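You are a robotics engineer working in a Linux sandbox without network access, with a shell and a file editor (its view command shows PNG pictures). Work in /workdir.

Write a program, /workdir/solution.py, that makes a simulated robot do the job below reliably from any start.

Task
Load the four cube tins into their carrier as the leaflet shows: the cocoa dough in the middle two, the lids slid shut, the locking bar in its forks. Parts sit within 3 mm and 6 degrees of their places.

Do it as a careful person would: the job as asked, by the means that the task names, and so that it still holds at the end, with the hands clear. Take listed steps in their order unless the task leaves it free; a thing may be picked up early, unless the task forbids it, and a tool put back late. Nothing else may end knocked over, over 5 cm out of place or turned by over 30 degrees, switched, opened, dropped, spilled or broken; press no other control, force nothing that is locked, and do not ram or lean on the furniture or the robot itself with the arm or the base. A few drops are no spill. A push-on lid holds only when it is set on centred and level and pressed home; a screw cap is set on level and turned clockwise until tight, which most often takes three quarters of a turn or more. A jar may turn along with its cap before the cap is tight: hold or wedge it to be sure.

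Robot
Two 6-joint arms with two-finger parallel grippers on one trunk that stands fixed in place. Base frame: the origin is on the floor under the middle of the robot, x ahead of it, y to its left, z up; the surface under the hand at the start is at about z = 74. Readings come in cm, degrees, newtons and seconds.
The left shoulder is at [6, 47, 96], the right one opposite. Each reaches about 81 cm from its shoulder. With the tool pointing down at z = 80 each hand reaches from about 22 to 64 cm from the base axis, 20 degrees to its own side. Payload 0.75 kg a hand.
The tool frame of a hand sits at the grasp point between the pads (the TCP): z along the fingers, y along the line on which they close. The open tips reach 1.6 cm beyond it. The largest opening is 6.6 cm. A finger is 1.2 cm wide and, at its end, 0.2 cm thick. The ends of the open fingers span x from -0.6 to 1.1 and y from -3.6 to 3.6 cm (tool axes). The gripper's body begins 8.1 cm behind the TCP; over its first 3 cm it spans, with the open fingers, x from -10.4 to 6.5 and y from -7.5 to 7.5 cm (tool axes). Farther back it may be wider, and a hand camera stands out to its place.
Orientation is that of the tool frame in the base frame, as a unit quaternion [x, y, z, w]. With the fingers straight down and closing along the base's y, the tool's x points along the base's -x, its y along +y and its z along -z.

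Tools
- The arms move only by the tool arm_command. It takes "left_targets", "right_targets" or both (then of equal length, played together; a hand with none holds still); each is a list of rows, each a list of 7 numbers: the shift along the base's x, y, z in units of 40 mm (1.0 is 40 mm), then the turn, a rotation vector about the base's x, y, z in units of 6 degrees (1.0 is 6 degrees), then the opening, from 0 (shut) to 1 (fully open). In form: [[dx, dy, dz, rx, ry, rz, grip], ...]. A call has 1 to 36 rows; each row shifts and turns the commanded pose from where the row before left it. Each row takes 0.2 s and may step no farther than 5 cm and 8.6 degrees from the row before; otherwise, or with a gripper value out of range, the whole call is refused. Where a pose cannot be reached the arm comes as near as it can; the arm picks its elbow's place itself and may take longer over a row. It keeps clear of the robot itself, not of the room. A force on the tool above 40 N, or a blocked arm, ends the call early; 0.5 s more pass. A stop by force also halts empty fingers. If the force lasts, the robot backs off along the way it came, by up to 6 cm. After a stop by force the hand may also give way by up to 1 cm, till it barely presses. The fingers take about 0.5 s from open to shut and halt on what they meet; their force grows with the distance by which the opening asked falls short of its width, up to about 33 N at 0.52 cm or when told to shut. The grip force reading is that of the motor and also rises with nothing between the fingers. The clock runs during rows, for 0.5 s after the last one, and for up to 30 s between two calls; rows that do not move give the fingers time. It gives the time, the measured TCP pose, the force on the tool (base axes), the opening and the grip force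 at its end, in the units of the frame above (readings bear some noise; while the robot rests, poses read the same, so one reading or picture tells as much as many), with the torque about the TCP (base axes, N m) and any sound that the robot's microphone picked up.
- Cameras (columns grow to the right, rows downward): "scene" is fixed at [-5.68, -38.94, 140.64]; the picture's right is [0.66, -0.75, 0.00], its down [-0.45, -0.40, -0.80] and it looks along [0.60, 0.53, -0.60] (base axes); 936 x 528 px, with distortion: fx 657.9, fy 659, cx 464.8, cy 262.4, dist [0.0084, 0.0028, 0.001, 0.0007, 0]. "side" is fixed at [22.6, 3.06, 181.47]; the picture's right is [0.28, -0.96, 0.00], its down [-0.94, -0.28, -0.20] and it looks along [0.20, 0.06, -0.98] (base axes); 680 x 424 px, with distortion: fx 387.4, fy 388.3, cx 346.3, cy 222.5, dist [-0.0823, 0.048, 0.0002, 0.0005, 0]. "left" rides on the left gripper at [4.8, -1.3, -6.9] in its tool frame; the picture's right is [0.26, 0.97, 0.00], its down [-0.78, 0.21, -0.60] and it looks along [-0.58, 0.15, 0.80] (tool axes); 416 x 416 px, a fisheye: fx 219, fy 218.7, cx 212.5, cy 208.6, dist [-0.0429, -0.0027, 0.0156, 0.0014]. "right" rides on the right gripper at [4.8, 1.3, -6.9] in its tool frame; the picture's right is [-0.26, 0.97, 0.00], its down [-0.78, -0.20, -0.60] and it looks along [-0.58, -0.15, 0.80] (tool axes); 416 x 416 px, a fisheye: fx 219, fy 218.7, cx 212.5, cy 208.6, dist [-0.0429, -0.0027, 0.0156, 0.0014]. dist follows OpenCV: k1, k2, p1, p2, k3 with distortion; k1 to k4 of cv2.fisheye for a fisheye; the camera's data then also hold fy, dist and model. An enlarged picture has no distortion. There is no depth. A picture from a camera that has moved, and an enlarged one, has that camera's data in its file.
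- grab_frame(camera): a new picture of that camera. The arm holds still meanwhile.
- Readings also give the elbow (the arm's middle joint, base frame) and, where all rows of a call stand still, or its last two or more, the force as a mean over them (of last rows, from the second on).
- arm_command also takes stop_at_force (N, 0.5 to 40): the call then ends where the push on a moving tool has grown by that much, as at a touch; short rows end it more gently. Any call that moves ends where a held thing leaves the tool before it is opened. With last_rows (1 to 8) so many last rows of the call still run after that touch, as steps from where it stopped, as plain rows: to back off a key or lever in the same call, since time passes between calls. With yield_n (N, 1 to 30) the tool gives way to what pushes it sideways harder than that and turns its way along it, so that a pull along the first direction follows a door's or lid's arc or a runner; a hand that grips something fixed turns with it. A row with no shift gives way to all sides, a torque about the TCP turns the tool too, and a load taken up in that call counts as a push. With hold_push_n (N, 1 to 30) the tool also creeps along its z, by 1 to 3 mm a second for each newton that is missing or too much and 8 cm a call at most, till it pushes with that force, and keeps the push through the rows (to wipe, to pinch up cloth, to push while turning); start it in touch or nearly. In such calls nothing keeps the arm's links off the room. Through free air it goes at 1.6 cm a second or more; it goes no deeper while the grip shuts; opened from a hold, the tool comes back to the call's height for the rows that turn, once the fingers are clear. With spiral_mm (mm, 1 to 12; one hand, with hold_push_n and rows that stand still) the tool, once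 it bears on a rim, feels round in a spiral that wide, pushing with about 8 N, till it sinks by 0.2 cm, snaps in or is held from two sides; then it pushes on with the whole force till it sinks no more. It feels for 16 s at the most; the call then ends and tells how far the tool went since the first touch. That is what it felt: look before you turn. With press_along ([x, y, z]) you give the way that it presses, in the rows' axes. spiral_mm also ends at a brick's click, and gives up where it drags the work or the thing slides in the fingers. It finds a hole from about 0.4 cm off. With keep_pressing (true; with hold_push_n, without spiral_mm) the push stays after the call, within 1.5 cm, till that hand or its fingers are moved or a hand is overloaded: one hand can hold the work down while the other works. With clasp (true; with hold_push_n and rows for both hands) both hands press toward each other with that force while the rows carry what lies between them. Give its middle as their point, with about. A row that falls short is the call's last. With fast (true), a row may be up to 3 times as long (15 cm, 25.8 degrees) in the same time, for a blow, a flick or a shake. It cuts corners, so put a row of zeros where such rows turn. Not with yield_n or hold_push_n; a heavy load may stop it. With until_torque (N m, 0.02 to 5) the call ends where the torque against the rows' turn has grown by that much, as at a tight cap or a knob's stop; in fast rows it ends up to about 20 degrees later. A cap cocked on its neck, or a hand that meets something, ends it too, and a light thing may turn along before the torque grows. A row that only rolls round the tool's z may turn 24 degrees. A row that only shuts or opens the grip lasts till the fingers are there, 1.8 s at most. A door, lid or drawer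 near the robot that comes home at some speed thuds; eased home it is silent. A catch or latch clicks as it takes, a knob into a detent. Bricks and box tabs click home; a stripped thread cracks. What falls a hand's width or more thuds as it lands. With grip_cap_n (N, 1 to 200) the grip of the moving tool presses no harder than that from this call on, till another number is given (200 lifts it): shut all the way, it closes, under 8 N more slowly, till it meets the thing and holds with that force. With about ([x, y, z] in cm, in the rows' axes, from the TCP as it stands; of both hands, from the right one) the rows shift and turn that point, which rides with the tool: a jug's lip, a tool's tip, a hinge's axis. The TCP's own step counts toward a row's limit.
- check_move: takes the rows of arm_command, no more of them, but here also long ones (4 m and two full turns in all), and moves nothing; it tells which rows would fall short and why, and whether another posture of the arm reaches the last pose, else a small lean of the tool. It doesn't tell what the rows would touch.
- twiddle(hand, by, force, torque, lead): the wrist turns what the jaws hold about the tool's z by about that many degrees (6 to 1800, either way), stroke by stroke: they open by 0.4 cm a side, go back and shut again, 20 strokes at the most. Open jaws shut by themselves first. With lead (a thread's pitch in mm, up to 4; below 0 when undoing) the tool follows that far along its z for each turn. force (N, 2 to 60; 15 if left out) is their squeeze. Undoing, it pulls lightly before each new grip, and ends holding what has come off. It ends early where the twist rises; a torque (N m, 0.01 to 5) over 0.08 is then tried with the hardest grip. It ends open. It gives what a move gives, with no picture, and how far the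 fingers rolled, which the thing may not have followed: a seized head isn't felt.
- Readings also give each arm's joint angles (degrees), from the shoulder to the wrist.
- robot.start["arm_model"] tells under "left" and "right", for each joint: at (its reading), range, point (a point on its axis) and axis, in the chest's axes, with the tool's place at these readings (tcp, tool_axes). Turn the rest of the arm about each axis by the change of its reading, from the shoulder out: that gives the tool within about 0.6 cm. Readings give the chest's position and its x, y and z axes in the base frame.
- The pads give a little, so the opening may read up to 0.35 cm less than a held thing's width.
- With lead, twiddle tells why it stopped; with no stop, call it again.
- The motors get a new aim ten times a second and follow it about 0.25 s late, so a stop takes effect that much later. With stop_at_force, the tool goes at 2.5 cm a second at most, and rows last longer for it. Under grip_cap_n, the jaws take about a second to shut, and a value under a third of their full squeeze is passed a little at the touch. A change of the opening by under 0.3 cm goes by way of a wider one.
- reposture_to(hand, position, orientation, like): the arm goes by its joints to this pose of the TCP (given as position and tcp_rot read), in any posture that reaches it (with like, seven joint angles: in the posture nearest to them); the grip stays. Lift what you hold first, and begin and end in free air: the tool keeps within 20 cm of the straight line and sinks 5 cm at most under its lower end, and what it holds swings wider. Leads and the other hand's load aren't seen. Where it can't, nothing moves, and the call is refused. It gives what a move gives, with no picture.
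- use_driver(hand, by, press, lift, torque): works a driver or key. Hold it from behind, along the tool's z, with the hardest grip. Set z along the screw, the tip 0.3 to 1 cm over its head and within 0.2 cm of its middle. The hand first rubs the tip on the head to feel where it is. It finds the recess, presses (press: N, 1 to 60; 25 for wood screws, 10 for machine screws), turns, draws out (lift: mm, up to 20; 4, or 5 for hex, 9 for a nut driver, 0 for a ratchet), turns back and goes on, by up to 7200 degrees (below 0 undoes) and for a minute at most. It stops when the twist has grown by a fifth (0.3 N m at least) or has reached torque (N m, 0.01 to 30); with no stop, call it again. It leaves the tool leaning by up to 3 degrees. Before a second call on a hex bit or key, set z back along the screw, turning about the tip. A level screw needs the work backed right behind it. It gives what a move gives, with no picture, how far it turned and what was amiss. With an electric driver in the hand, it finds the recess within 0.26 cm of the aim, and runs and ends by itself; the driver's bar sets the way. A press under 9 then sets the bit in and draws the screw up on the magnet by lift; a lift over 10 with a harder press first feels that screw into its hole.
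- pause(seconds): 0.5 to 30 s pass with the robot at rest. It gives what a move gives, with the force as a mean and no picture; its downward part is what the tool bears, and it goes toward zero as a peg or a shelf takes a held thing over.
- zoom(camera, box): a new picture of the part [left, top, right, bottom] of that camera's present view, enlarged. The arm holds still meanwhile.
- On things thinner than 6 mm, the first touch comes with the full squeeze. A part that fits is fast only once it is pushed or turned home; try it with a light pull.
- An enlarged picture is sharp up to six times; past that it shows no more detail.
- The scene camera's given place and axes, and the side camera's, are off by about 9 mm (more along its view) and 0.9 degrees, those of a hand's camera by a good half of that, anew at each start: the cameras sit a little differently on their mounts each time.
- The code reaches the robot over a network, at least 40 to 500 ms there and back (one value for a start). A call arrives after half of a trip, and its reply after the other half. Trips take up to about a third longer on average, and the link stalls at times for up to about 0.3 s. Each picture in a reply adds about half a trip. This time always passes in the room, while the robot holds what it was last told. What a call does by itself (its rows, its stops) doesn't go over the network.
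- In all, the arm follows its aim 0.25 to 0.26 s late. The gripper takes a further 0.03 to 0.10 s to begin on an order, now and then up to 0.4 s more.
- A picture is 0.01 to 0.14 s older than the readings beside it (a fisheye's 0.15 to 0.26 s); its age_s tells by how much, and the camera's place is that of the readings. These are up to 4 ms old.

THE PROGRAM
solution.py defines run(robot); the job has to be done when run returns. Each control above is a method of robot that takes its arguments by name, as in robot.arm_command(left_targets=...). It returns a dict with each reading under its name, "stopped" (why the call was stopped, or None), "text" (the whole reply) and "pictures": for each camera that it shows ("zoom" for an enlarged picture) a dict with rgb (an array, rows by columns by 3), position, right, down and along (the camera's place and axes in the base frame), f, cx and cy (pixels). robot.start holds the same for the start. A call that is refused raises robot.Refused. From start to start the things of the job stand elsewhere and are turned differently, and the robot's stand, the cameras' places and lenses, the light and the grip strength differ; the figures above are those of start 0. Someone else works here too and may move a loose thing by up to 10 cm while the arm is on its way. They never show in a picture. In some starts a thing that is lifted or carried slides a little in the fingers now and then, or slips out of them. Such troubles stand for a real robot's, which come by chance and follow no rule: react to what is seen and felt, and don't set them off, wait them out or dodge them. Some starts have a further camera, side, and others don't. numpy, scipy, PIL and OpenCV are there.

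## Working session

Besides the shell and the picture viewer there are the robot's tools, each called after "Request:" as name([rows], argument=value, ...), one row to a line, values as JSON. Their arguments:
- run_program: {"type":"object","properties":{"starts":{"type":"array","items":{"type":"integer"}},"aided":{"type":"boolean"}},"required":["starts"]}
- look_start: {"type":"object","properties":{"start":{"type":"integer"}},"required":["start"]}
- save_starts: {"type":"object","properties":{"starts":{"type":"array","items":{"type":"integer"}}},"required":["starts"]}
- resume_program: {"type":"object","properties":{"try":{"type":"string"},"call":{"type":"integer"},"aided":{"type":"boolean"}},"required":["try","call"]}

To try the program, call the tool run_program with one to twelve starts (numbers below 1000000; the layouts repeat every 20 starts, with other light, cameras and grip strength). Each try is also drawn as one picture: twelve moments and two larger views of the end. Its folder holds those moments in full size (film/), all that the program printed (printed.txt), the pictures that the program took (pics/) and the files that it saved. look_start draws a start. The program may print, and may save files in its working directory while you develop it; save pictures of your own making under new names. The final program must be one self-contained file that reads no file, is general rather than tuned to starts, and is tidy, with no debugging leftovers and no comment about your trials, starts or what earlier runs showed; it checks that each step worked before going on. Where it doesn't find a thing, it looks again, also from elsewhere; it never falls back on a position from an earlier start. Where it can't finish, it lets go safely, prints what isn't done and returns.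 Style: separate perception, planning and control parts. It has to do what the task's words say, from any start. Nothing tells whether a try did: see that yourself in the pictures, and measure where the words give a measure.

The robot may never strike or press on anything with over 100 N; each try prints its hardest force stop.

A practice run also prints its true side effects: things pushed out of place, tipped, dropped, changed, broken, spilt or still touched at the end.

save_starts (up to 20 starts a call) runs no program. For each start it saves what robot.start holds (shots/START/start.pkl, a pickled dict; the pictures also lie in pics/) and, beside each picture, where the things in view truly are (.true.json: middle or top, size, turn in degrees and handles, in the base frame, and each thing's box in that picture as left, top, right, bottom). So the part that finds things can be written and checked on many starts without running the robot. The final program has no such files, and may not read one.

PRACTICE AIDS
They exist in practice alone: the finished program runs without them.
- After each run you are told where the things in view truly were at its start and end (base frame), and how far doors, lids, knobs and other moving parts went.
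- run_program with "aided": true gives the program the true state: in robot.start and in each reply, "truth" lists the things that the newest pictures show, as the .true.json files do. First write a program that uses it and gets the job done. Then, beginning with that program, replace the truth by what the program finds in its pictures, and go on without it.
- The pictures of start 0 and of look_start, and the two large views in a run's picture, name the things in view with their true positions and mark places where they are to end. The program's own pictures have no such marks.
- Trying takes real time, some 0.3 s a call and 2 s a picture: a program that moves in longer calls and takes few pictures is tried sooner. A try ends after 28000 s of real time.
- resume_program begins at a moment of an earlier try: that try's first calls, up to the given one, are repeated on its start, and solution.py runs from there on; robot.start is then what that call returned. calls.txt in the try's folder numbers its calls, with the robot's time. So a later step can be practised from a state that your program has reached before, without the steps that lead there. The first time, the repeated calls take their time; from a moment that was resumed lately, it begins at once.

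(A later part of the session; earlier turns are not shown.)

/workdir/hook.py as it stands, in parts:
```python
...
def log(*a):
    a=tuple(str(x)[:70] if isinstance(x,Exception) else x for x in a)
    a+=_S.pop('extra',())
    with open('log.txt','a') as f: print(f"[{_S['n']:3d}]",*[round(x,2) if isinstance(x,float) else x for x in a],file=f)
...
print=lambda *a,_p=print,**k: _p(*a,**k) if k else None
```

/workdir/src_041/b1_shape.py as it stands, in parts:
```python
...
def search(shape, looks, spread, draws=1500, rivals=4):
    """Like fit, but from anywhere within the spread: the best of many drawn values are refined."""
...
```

Request:
run_program(starts=[34,39,47,41,42,43], aided=true)

```text
start 34: the program ran to its end; ended at 2494 s after 927 calls; force stops 0; side effects: none; picture: runs/046_start34/film.png
truly, at the start (base frame, cm): tin carrier middle [62.6, 17.1, 77.2], turned -87.0 degrees; cube tin middle [40.6, 40.1, 76.7], turned -73.0 degrees; frozen plain dough roll middle [37.2, 29.3, 76.4], turned -74.0 degrees; sliding lid middle [47.7, -2.3, 75.4], turned -96.0 degrees; cube tin middle [47.6, 54.0, 76.7], turned -79.0 degrees; frozen cocoa dough roll middle [41.1, 15.8, 76.4], turned -4.0 degrees; sliding lid middle [38.0, -9.2, 75.4], turned -118.0 degrees; cube tin middle [58.4, 39.7, 76.7], turned -84.0 degrees; frozen cocoa dough roll middle [43.1, 9.1, 76.4], turned 66.0 degrees; sliding lid middle [59.4, -5.8, 75.4], turned -81.0 degrees; cube tin middle [59.7, 51.8, 76.7], turned -84.0 degrees; frozen plain dough roll middle [39.2, 22.5, 76.4], turned 136.0 degrees; sliding lid middle [49.8, -11.0, 75.4], turned -91.0 degrees; locking bar middle [70.4, 22.5, 74.8], turned -90.0 degrees; valve cage middle [46.5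, -28.5, 75.5], turned -90.0 degrees; valve ball middle [48.5, -36.1, 75.5], turned -90.0 degrees
truly, at the end (base frame, cm): tin carrier middle [60.5, 17.0, 77.2], turned -93.0 degrees; cube tin middle [47.2, 48.9, 76.7], turned -75.0 degrees; frozen plain dough roll middle [37.2, 29.3, 76.4], turned -74.0 degrees; sliding lid middle [47.7, -2.3, 75.4], turned -96.0 degrees; cube tin middle [60.4, 5.6, 77.1], turned 177.0 degrees; frozen cocoa dough roll middle [41.1, 15.8, 76.4], turned -4.0 degrees; sliding lid middle [38.0, -9.2, 75.4], turned -118.0 degrees; cube tin middle [58.1, 41.6, 76.7], turned -87.0 degrees; frozen cocoa dough roll middle [43.1, 9.1, 76.4], turned 66.0 degrees; sliding lid middle [59.4, -5.8, 75.4], turned -81.0 degrees; cube tin middle [59.7, 51.8, 76.7], turned -84.0 degrees; frozen plain dough roll middle [39.2, 22.5, 76.4], turned 136.0 degrees; sliding lid middle [49.8, -11.0, 75.4], turned -91.0 degrees; locking bar middle [71.6, 22.6, 74.3], turned -90.0 degrees; valve cage middle [46.5, -28.5, 75.5], turned -90.0 degrees; filling spout middle [45.9, -40.7, 76.7], turned -90.0 degrees

start 39: the program ran to its end; ended at 1065 s after 598 calls; force stops 0; side effects: none; picture: runs/046_start39/film.png
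truly, at the start (base frame, cm): tin carrier middle [61.1, 16.7, 77.2], turned -91.0 degrees; cube tin middle [45.2, 38.5, 76.7], turned -78.0 degrees; frozen plain dough roll middle [46.0, 27.7, 76.4], turned -79.0 degrees; sliding lid middle [42.7, -4.5, 75.4], turned -104.0 degrees; cube tin middle [35.3, 38.6, 76.7], turned -71.0 degrees; frozen cocoa dough roll middle [48.7, 13.9, 76.4], turned -9.0 degrees; sliding lid middle [46.4, -16.5, 75.4], turned -100.0 degrees; cube tin middle [58.3, 39.1, 76.7], turned -87.0 degrees; frozen cocoa dough roll middle [50.0, 7.0, 76.4], turned 61.0 degrees; sliding lid middle [58.2, -6.2, 75.4], turned -92.0 degrees; cube tin middle [56.7, 51.5, 76.7], turned -81.0 degrees; frozen plain dough roll middle [47.3, 20.8, 76.4], turned 131.0 degrees; sliding lid middle [61.6, -17.4, 75.4], turned -97.0 degrees; locking bar middle [69.7, 14.4, 74.8], turned -93.0 degrees; dough tray middle [48.0, 17.4, 74.4], turned -79.0 degrees; valve cage middle [46.5, -28.5, 75.5], turned -90.0 degrees
truly, at the end (base frame, cm): tin carrier middle [60.4, 16.9, 77.2], turned -93.0 degrees; cube tin middle [60.7, 13.0, 77.1], turned -93.0 degrees; frozen plain dough roll middle [60.6, 5.3, 76.7], turned -85.0 degrees; sliding lid middle [42.7, -4.5, 75.4], turned -104.0 degrees; cube tin middle [60.4, 5.5, 77.1], turned -3.0 degrees; frozen cocoa dough roll middle [60.9, 12.9, 76.7], turned -36.0 degrees; sliding lid middle [46.4, -16.5, 75.4], turned -100.0 degrees; cube tin middle [61.4, 28.2, 77.1], turned -93.0 degrees; frozen cocoa dough roll middle [61.1, 20.9, 76.7], turned 32.0 degrees; sliding lid middle [58.2, -6.2, 75.4], turned -92.0 degrees; cube tin middle [61.1, 20.7, 77.1], turned -93.0 degrees; frozen plain dough roll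 middle [61.5, 28.3, 76.7], turned 104.0 degrees; sliding lid middle [61.6, -17.4, 75.4], turned -97.0 degrees; locking bar middle [39.3, 18.6, 74.8], turned -88.0 degrees; leaflet middle [82.7, 19.5, 87.3], turned -91.0 degrees; dough tray middle [48.0, 17.4, 74.4], turned -79.0 degrees

start 47: the program ran to its end; ended at 1250 s after 747 calls; force stops 0; side effects: none; picture: runs/046_start47/film.png
truly, at the start (base frame, cm): tin carrier middle [62.2, 17.7, 77.2], turned -89.0 degrees; cube tin middle [48.3, 39.2, 76.7], turned -101.0 degrees; frozen plain dough roll middle [40.2, 30.0, 76.4], turned -92.0 degrees; sliding lid middle [50.5, 3.6, 75.4], turned -106.0 degrees; cube tin middle [38.6, 41.0, 76.7], turned -61.0 degrees; frozen cocoa dough roll middle [39.8, 16.0, 76.4], turned -22.0 degrees; sliding lid middle [46.6, -20.6, 75.4], turned -95.0 degrees; cube tin middle [59.8, 39.6, 76.7], turned -90.0 degrees; frozen cocoa dough roll middle [39.5, 9.0, 76.4], turned 48.0 degrees; sliding lid middle [47.9, -7.1, 75.4], turned -102.0 degrees; cube tin middle [60.0, 50.0, 76.7], turned -116.0 degrees; frozen plain dough roll middle [40.0, 23.0, 76.4], turned 118.0 degrees; sliding lid middle [63.6, -13.4, 75.4], turned -103.0 degrees; locking bar middle [70.5, 17.0, 74.8], turned -90.0 degrees; valve cage middle [46.5, -28.5, 75.5], turned -90.0 degrees; valve ball middle [48.5, -36.1, 75.5], turned -90.0 degrees
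truly, at the end (base frame, cm): tin carrier middle [60.6, 18.1, 77.2], turned -93.0 degrees; cube tin middle [61.0, 14.2, 77.1], turned -93.0 degrees; frozen plain dough roll middle [60.6, 6.6, 76.7], turned -143.0 degrees; sliding lid middle [50.5, 3.6, 75.4], turned -106.0 degrees; cube tin middle [60.5, 6.8, 77.1], turned -93.0 degrees; frozen cocoa dough roll middle [61.1, 14.3, 76.7], turned -48.0 degrees; sliding lid middle [46.6, -20.6, 75.4], turned -95.0 degrees; cube tin middle [61.9, 29.4, 77.1], turned 177.0 degrees; frozen cocoa dough roll middle [61.4, 21.9, 76.7], turned 17.0 degrees; sliding lid middle [47.9, -7.1, 75.4], turned -102.0 degrees; cube tin middle [61.3, 21.8, 77.1], turned -93.0 degrees; frozen plain dough roll middle [61.8, 29.5, 76.7], turned 64.0 degrees; sliding lid middle [63.6, -13.4, 75.4], turned -103.0 degrees; locking bar middle [52.7, 29.0, 74.8], turned -94.0 degrees; leaflet middle [83.0, 18.9, 87.3], turned -88.0 degrees; dough tray middle [39.9, 19.6, 74.4], turned -92.0 degrees

start 41: the program ran to its end; ended at 891 s after 500 calls; force stops 0; side effects: none; picture: runs/046_start41/film.png
truly, at the start (base frame, cm): tin carrier middle [58.7, 17.0, 77.2], turned -93.0 degrees; cube tin middle [40.3, 35.2, 76.7], turned -90.0 degrees; frozen plain dough roll middle [42.8, 25.5, 76.4], turned -90.0 degrees; sliding lid middle [42.9, -5.4, 75.4], turned -99.0 degrees; cube tin middle [34.2, 43.2, 76.7], turned -86.0 degrees; frozen cocoa dough roll middle [42.7, 11.5, 76.4], turned -20.0 degrees; sliding lid middle [33.4, -7.4, 75.4], turned -86.0 degrees; cube tin middle [59.3, 39.2, 76.7], turned -90.0 degrees; frozen cocoa dough roll middle [42.7, 4.5, 76.4], turned 50.0 degrees; sliding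 lid middle [54.0, -6.4, 75.4], turned -81.0 degrees; cube tin middle [47.9, 43.5, 76.7], turned -99.0 degrees; frozen plain dough roll middle [42.8, 18.5, 76.4], turned 120.0 degrees; sliding lid middle [65.7, -15.7, 75.4], turned -87.0 degrees; locking bar middle [69.1, 15.1, 74.8], turned -85.0 degrees; dough tray middle [42.8, 15.0, 74.4], turned -90.0 degrees; valve cage middle [46.5, -28.5, 75.5], turned -90.0 degrees
truly, at the end (base frame, cm): tin carrier middle [58.7, 17.0, 77.2], turned -93.0 degrees; cube tin middle [59.2, 13.2, 77.1], turned -93.0 degrees; frozen plain dough roll middle [58.6, 5.8, 76.7], turned -140.0 degrees; sliding lid middle [42.9, -5.4, 75.4], turned -99.0 degrees; cube tin middle [59.5, 20.7, 77.1], turned -93.0 degrees; frozen cocoa dough roll middle [59.2, 13.2, 76.7], turned -50.0 degrees; sliding lid middle [33.4, -7.4, 75.4], turned -86.0 degrees; cube tin middle [58.7, 5.7, 77.1], turned -93.0 degrees; frozen cocoa dough roll middle [59.6, 20.8, 76.7], turned 22.0 degrees; sliding lid middle [54.0, -6.4, 75.4], turned -81.0 degrees; cube tin middle [59.9, 28.4, 77.1], turned -93.0 degrees; frozen plain dough roll middle [60.0, 28.5, 76.7], turned 89.0 degrees; sliding lid middle [65.7, -15.7, 75.4], turned -87.0 degrees; locking bar middle [51.2, 21.3, 74.8], turned -89.0 degrees; leaflet middle [83.0, 12.1, 87.3], turned -87.0 degrees; dough tray middle [42.8, 15.0, 74.4], turned -90.0 degrees

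start 42: the program ran to its end; ended at 1109 s after 546 calls; force stops 0; side effects: none; picture: runs/046_start42/film.png
truly, at the start (base frame, cm): tin carrier middle [57.6, 17.1, 77.2], turned -98.0 degrees; cube tin middle [43.0, 39.6, 76.7], turned -119.0 degrees; frozen plain dough roll middle [44.8, 29.1, 76.4], turned -97.0 degrees; sliding lid middle [42.1, -1.3, 75.4], turned -93.0 degrees; cube tin middle [39.8, 50.1, 76.7], turned -54.0 degrees; frozen cocoa dough roll middle [43.1, 15.2, 76.4], turned -27.0 degrees; sliding lid middle [38.9, -16.7, 75.4], turned -88.0 degrees; cube tin middle [65.0, 45.0, 76.7], turned -110.0 degrees; frozen cocoa dough roll middle [42.2, 8.3, 76.4], turned 43.0 degrees; sliding lid middle [54.0, -6.7, 75.4], turned -98.0 degrees; cube tin middle [56.2, 44.0, 76.7], turned -88.0 degrees; frozen plain dough roll middle [43.9, 22.1, 76.4], turned 113.0 degrees; sliding lid middle [65.7, -14.7, 75.4], turned -112.0 degrees; locking bar middle [71.0, 22.9, 74.8], turned -95.0 degrees; dough tray middle [43.5, 18.7, 74.4], turned -97.0 degrees; valve cage middle [46.5, -28.5, 75.5], turned -90.0 degrees
truly, at the end (base frame, cm): tin carrier middle [57.7, 17.1, 77.2], turned -98.0 degrees; cube tin middle [56.8, 5.7, 77.1], turned -98.0 degrees; frozen plain dough roll middle [56.9, 5.6, 76.7], turned -106.0 degrees; sliding lid middle [42.1, -1.3, 75.4], turned -93.0 degrees; cube tin middle [57.7, 13.2, 77.1], turned -98.0 degrees; frozen cocoa dough roll middle [57.9, 13.2, 76.7], turned -60.0 degrees; sliding lid middle [38.9, -16.7, 75.4], turned -88.0 degrees; cube tin middle [59.9, 28.3, 77.1], turned -98.0 degrees; frozen cocoa dough roll middle [58.8, 20.8, 76.7], turned 10.0 degrees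; sliding lid middle [54.0, -6.7, 75.4], turned -98.0 degrees; cube tin middle [58.8, 20.7, 77.1], turned -97.0 degrees; frozen plain dough roll middle [59.9, 28.5, 76.7], turned 77.0 degrees; sliding lid middle [65.7, -14.7, 75.4], turned -112.0 degrees; locking bar middle [35.9, 25.1, 74.8], turned -90.0 degrees; dough tray middle [43.5, 18.7, 74.4], turned -97.0 degrees; leaflet middle [84.2, 16.7, 87.3], turned -90.0 degrees

start 43: the program ran to its end; ended at 895 s after 558 calls; force stops 0; side effects: none; picture: runs/046_start43/film.png
truly, at the start (base frame, cm): tin carrier middle [60.1, 17.8, 77.2], turned -92.0 degrees; cube tin middle [42.3, 39.4, 76.7], turned -87.0 degrees; frozen plain dough roll middle [44.5, 29.6, 76.4], turned -91.0 degrees; sliding lid middle [46.5, -6.1, 75.4], turned -94.0 degrees; cube tin middle [42.9, 52.2, 76.7], turned -97.0 degrees; frozen cocoa dough roll middle [44.3, 15.6, 76.4], turned -21.0 degrees; sliding lid middle [41.6, -16.0, 75.4], turned -57.0 degrees; cube tin middle [65.0, 44.5, 76.7], turned -75.0 degrees; frozen cocoa dough roll middle [44.2, 8.6, 76.4], turned 49.0 degrees; sliding lid middle [59.7, -6.0, 75.4], turned -120.0 degrees; cube tin middle [62.3, 53.9, 76.7], turned -90.0 degrees; frozen plain dough roll middle [44.4, 22.6, 76.4], turned 119.0 degrees; sliding lid middle [55.6, -17.4, 75.4], turned -112.0 degrees; locking bar middle [68.3, 19.8, 74.8], turned -87.0 degrees; valve cage middle [46.5, -28.5, 75.5], turned -90.0 degrees; valve ball middle [48.5, -36.1, 75.5], turned -90.0 degrees
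truly, at the end (base frame, cm): tin carrier middle [58.9, 18.7, 77.2], turned -92.0 degrees; cube tin middle [59.4, 14.9, 77.1], turned -92.0 degrees; frozen plain dough roll middle [59.3, 7.3, 76.7], turned -94.0 degrees; sliding lid middle [46.5, -6.1, 75.4], turned -94.0 degrees; cube tin middle [59.7, 22.4, 77.1], turned -92.0 degrees; frozen cocoa dough roll middle [59.5, 14.8, 76.7], turned -50.0 degrees; sliding lid middle [41.6, -16.0, 75.4], turned -57.0 degrees; cube tin middle [60.0, 30.0, 77.1], turned -92.0 degrees; frozen cocoa dough roll middle [59.6, 22.4, 76.7], turned 22.0 degrees; sliding lid middle [59.7, -6.0, 75.4], turned -120.0 degrees; cube tin middle [59.1, 7.2, 77.1], turned -92.0 degrees; frozen plain dough roll middle [60.0, 30.1, 76.7], turned 91.0 degrees; sliding lid middle [55.6, -17.4, 75.4], turned -112.0 degrees; locking bar middle [51.6, 23.3, 74.8], turned -89.0 degrees; dough tray middle [44.4, 19.1, 74.4], turned -91.0 degrees; leaflet middle [82.5, 17.2, 87.3], turned -91.0 degrees
```

```bash
cd /workdir; ./sb 046 | cut -c1-600; cat > dr <<'E'
#!/usr/bin/env python3
import sys,glob,re
f=lambda s,k=2:','.join('%d'%round(100*float(x)) for x in s.split()[:k])
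for d in sorted(glob.glob('/workdir/runs/'+sys.argv[1]+'*')):
    out=''
    for l in open(d+'/log.txt'):
        v=re.findall(r'\[([-.0-9 ]+)\]',l)[1:]
        if m:=re.search(r'== load_roll (\d)',l): out+=f'\n{d.split("start")[-1]}/{int(m[1])%4}:'
        elif 'CONFIRM' in l and 'roll' in l and len(v)>1: out+=f' C {f(v[0])} ({f(v[1])})'
        elif 'touched' in l and len(sys.argv)>2: out+=f' T {f(v[0],3)}'
        elif 'asked' in l and len(sys.argv)>2: out+=f' | {f(v[0])}>{f(v[1],3)}'
        elif ' drag' in l and len(sys.argv)>2: out+=f' m {f(v[0]) if len(v)>1 else None} ({f(v[-1])})'
    print(out.strip())
E
chmod +x dr; ./dr 046 1
```

```text
start34 38 draw_carrier0: stopped in row 3 (left hand): held thing left tool; comman | 185 fetch_bar0: fingers did not close on bar | 216 start_afresh0: missing ['bar'] | 246 start_afresh0: missing ['bar'] | 261 tin0: fingers did not close on tin | 300 start_afresh0: missing ['bar'] | 338 fetch_bar0: fingers did not close on bar | 369 start_afresh0: missing ['bar'] | 392 start_afresh0: missing ['bar'] | 403 tin0: fingers did not close on tin | 442 start_afresh0: missing ['bar'] | 465 start_afresh0: missing ['bar'] | 476 tin0: fingers did not close on tin | 515 start_afresh0: missing ['bar'] | 
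start39 115 tin0: tin is not where it was
start41 
start42 73 tin0: tin is not where it was
start43 
start47 565 roll7: stopped in row 10 (left hand): held thing left tool; comma | 571 start_afresh7: plain roll slipped out of fingers | 615 roll7: plain roll slipped out of fingers | 616 start_afresh7: stopped in row 1 (left hand): held thing left tool; comman

39/0: C -56,-23 (-59,-23) T 4,11,-6 | 45,16>55,9,1 m -19,-7 (1,-10) | 14,4>20,-8,1 m 1,-14 (21,-19) | -1,10>-9,11,2 m 10,-12 (11,-9) C 13,-16 (11,-19) T 5,-9,2 | -9,14>-19,17,3 m 10,-9 (21,-9) C 14,-14 (20,-9)
39/1: C -23,15 (-20,-1) T 17,5,-12 | 18,-13>23,-9,1 m 6,-7 (11,-9) C -1,-11 (20,-9)
39/2: C 10,18 (9,20) T 14,10,4 | -9,-14>7,-14,1 m 3,13 (9,20) C 6,16 (-1,20)
39/3: C 8,71 (7,70) T 12,18,1 | -9,-56>6,-47,-4 m 10,34 (18,41) | -8,-24>13,-26,-1 m 8,18 (19,21) | -6,-12>-13,-5,1 m 7,11 (10,10) C 6,12 (10,10)
41/0: C -7,16 (-1,10)
41/1: C -40,-24 (-38,-32) T 3,-6,6 | 33,18>40,2,4 m -3,-28 (2,-30) | 3,19>-2,18,-3 m -4,-16 (1,-10) | 3,11>3,9,-2 m -3,-10 (0,0) C 3,-9 (0,0)
41/2: C 13,26 (9,30) T 25,7,17 | -11,-20>-11,-19,-2 m None (9,11) C 4,24 (-1,20) T 11,7,15 | -4,-19>9,-20,-1 m 7,-2 (9,11) C 15,3 (9,11)
41/3: C -51,-27 (-48,-32) T 11,-10,3 | 42,19>52,-2,0 m -15,-30 (-8,-30) | 11,20>15,18,1 m -14,-15 (1,-10) | 10,10>13,1,1 m None (21,-9) C 23,-15 (11,-9) T 2,-1,11 | -18,13>-13,16,-1 m None (20,1) C 13,7 (9,10)
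42/0: C -28,-42 (-24,-44) T 25,-17,-1 | 27,30>24,21,-1 m -12,-29 (-6,-31) | 11,19>8,17,-1 m -6,-15 (1,-10) | 6,10>6,4,3 m -2,-10 (11,-9) C 12,-12 (11,-9)
42/1: C -23,58 (-17,48) T 14,11,-8 | 12,-49>40,-40,1 m 17,29 (27,24) | -14,-19>1,-24,0 m 25,7 (40,5) | -18,-2>-15,5,2 m 20,7 (20,3) C 12,8 (20,3)
42/2: C 30,-12 (21,-7) T 5,10,1 | -22,13>-19,11,-4 m 4,-5 (10,1) C 4,1 (-1,10)
42/3: C -58,-20 (-57,-28) T 18,2,-1 | 48,10>58,-13,0 m -17,-29 (-16,-32) | 14,18>21,9,-3 m 3,-21 (3,-20) | 0,15>2,44,1 m 3,17 (-3,20) C 4,20 (-3,20)
43/0: C -14,33 (-12,29) T 6,-12,-3 | 10,-27>27,-22,-1 m -4,12 (10,10) C 14,8 (10,10)
43/1: C -66,-12 (-59,-23) T -7,-8,-4 | 53,7>57,-27,-1 m -10,-38 (-9,-30) | 8,27>5,25,2 m -5,-23 (-9,-20) | 4,16>-2,14,2 m -4,-14 (0,-10) C -17,-12 (0,-10) T 2,0,0 | 14,9>18,-7,0 m 6,-16 (11,-20) | -4,12>3,3,-3 m 7,-16 (10,-10) | -4,11>-3,3,0 m 11,-14 (10,-10) C 2,-11 (10,-10)
43/2: C -63,2 (-60,7) T 11,1,1 | 51,-4>52,-18,-2 m -19,-10 (-20,-11) | 14,7>15,-3,1 m 1,-15 (-10,-10) | 0,11>-2,7,-1 m 3,-10 (0,0) C 0,-5 (0,0)
43/3: C -1,49 (-12,50) T 6,-5,5 | -1,-39>16,-38,-2 m 4,21 (9,20) | -4,-15>3,-13,0 m 8,12 (10,10) C 10,14 (0,10)
47/0: C 6,-31 (12,-29) T 16,5,9 | -4,25>-16,28,-1 m -34,-16 (-9,-21) | 24,9>29,0,-3 m -28,-17 (1,-20) | 20,11>30,-5,0 m -13,-23 (2,-30) C 5,-25 (2,-30) T 3,5,10 | -3,20>-6,25,-4 m -31,-11 (1,-10) | 22,7>32,2,-1 m -22,-12 (1,-20) | 16,8>18,4,-3 m -20,-12 (11,-19) C 3,-18 (11,-19)
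47/1: C -2,57 (7,50) T -7,-3,-4 | -1,-45>24,-48,0 m 20,13 (29,12) | -14,-9>-14,-1,0 m 11,12 (20,1) | -8,-8>-13,1,2 m 3,10 (10,1) C 7,10 (10,1)
47/2: C 30,76 (27,61) T 5,8,6 | -27,-60>3,-32,-3 m None (39,32) C 44,40 (39,32) T 10,-4,1 | -37,-31>-42,-8,-1 m 10,29 (19,21) | -8,-20>-7,-20,3 m 2,10 (9,21) C 11,11 (10,10)
47/3:
47/3:
47/3: C -6,66 (-13,59) T 10,12,7 | 2,-53>20,-44,1 m 1,39 (8,40) | -2,-28>5,-25,1 m 17,15 (19,21) | -12,-10>-19,-6,-3 m 2,9 (-1,10) C -1,10 (-11,9)
```

```bash
cd /workdir && ls && wc -l src/* && cat build.sh && cat lib.py
```

```text
__pycache__
build.sh
dev.py
dr
e1.py
ed.py
err_031_start12.pkl
err_031_start15.pkl
err_031_start16.pkl
err_031_start9.pkl
exp7.py
exp8.py
exp9.py
hook.py
lg
lib.py
mont.py
old
pics
runs
sb
shapefit.py
shots
sm
solution.py
src
src_028
src_032
src_038
src_041
start0
survey.pkl
sv
t10.py
t11.py
t12.py
t13.py
t14.py
t15.py
t16.py
t17.py
t18.py
t20.py
t21.py
t22.py
t23.py
t24.py
t25.py
t26.py
t27.py
t28.py
t29.py
t30.py
t31.py
t32.py
t33.py
t34.py
t35.py
t36.py
t40.py
t41.py
t42.py
t43.py
t44.py
t45.py
t46.py
t47.py
t50.py
t51.py
t52.py
t53.py
t54.py
t55.py
t56.py
t57.py
t58.py
t60.py
t61.py
t62.py
t63.py
t64.py
t65.py
t66.py
t67.py
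t68.py
t69.py
tp.py
tr.py
v.py
   224 src/a_geom.py
   244 src/b1_shape.py
   175 src/b2_parts.py
   248 src/b3_sight.py
   208 src/b4_survey.py
   332 src/c_plan.py
   163 src/d1_arm.py
   258 src/d2_hand.py
   320 src/e_job.py
  2172 total
#!/bin/bash
# build.sh LAST RESUME FIRST
cd /workdir; cat src/*.py > solution.py
if [ "$1" != final ]; then printf "\nLAST=${1:-99}\nRESUME='/workdir/runs/$2'\nFIRST=${3:-0}\nMORE=${MORE:-1300}\nINJECT=dict(${INJ:-most=0})\n" >> solution.py; cat hook.py >> solution.py; fi
python3 -c "exec(open('solution.py').read())"
from dev import *
import time,sys
for f in sorted(glob.glob('/workdir/src/*.py')):
    if 'c_arm0' not in f: exec(compile(open(f).read(),f,'exec'))
np.set_printoptions(precision=2,floatmode='fixed',sign=' ')
KINDS={'tin carrier':CARRIER,'cube tin':TIN,'sliding lid':LID,'frozen plain dough roll':PLAIN,'frozen cocoa dough roll':COCOA,'locking bar':BAR}
fr=lambda t: pose([*t['centre'][:2],t['foot_top_z'][0]],rot_z(t['yaw']+90))
_K={k.name:k for k in (CARRIER,TIN,LID,PLAIN,COCOA,BAR)}
_OBJ={**{n:k for n,k in _K.items()},**{n+'.shape':k.shape for n,k in _K.items()},'F1':FINGERS[1],'F-1':FINGERS[-1]}
def load(f):
    class U(pickle.Unpickler):
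        def persistent_load(s,i): return None if i=='robot' else globals()[i[6:]] if i.startswith('class:') else _OBJ[i]
    return U(open(f,'rb')).load()
def rundir(r): return glob.glob(f'/workdir/runs/{r}*')[0] if not os.path.isdir(f'/workdir/runs/{r}') else f'/workdir/runs/{r}'
def sight(r,n):
    d=load(f'{rundir(r)}/s/{n:03d}.pkl'); d['pic']['rgb']=np.array(Image.open(f'{rundir(r)}/s/{n:03d}.png'))
    h=Hand.__new__(Hand); h.__dict__.update(d['hand']); h.world=W=World(); W.carrier,W.loaded,W.loose=d['parts']
    if W.carrier: W.carrier.local=pose(W.carrier.local[:3,3],rot_z(yaw_of(W.carrier.local)))
    st=start(0); h.kinematics=d.get('kin') or Kinematics(st['arm_model'][h.side],pose(st['chest position'],np.array(st['chest axes']).T))
    if 'motors' not in d['hand']: h.motors,h.offsets=d['hand']['joints'],np.zeros(6)
    S=Sight(View(d['pic']),h); S.reading=d['hand'].get('reading',S.reading)
    h.look=lambda *a,**k: S; h.truth=d['truth']
    return S,h
def survey(f):
    r,ns,errs,C=pickle.load(open(f if '/' in f else f'/workdir/sv/{f}.pkl','rb')); SH=[sight(r,n) for n in ns]; W=SH[4][1].world
    W.carrier=W.carrier or Part(CARRIER,None); W.carrier.put(C)
    for (s,h),e in zip(SH,errs): s.error=e
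    T={(t['name'],*t['centre']):t for s,h in SH for t in h.truth or [] if t['name'] in KINDS}
    return W,[s for s,h in SH],list(T.values())
Part.sound=True
Part.trusted=False
```

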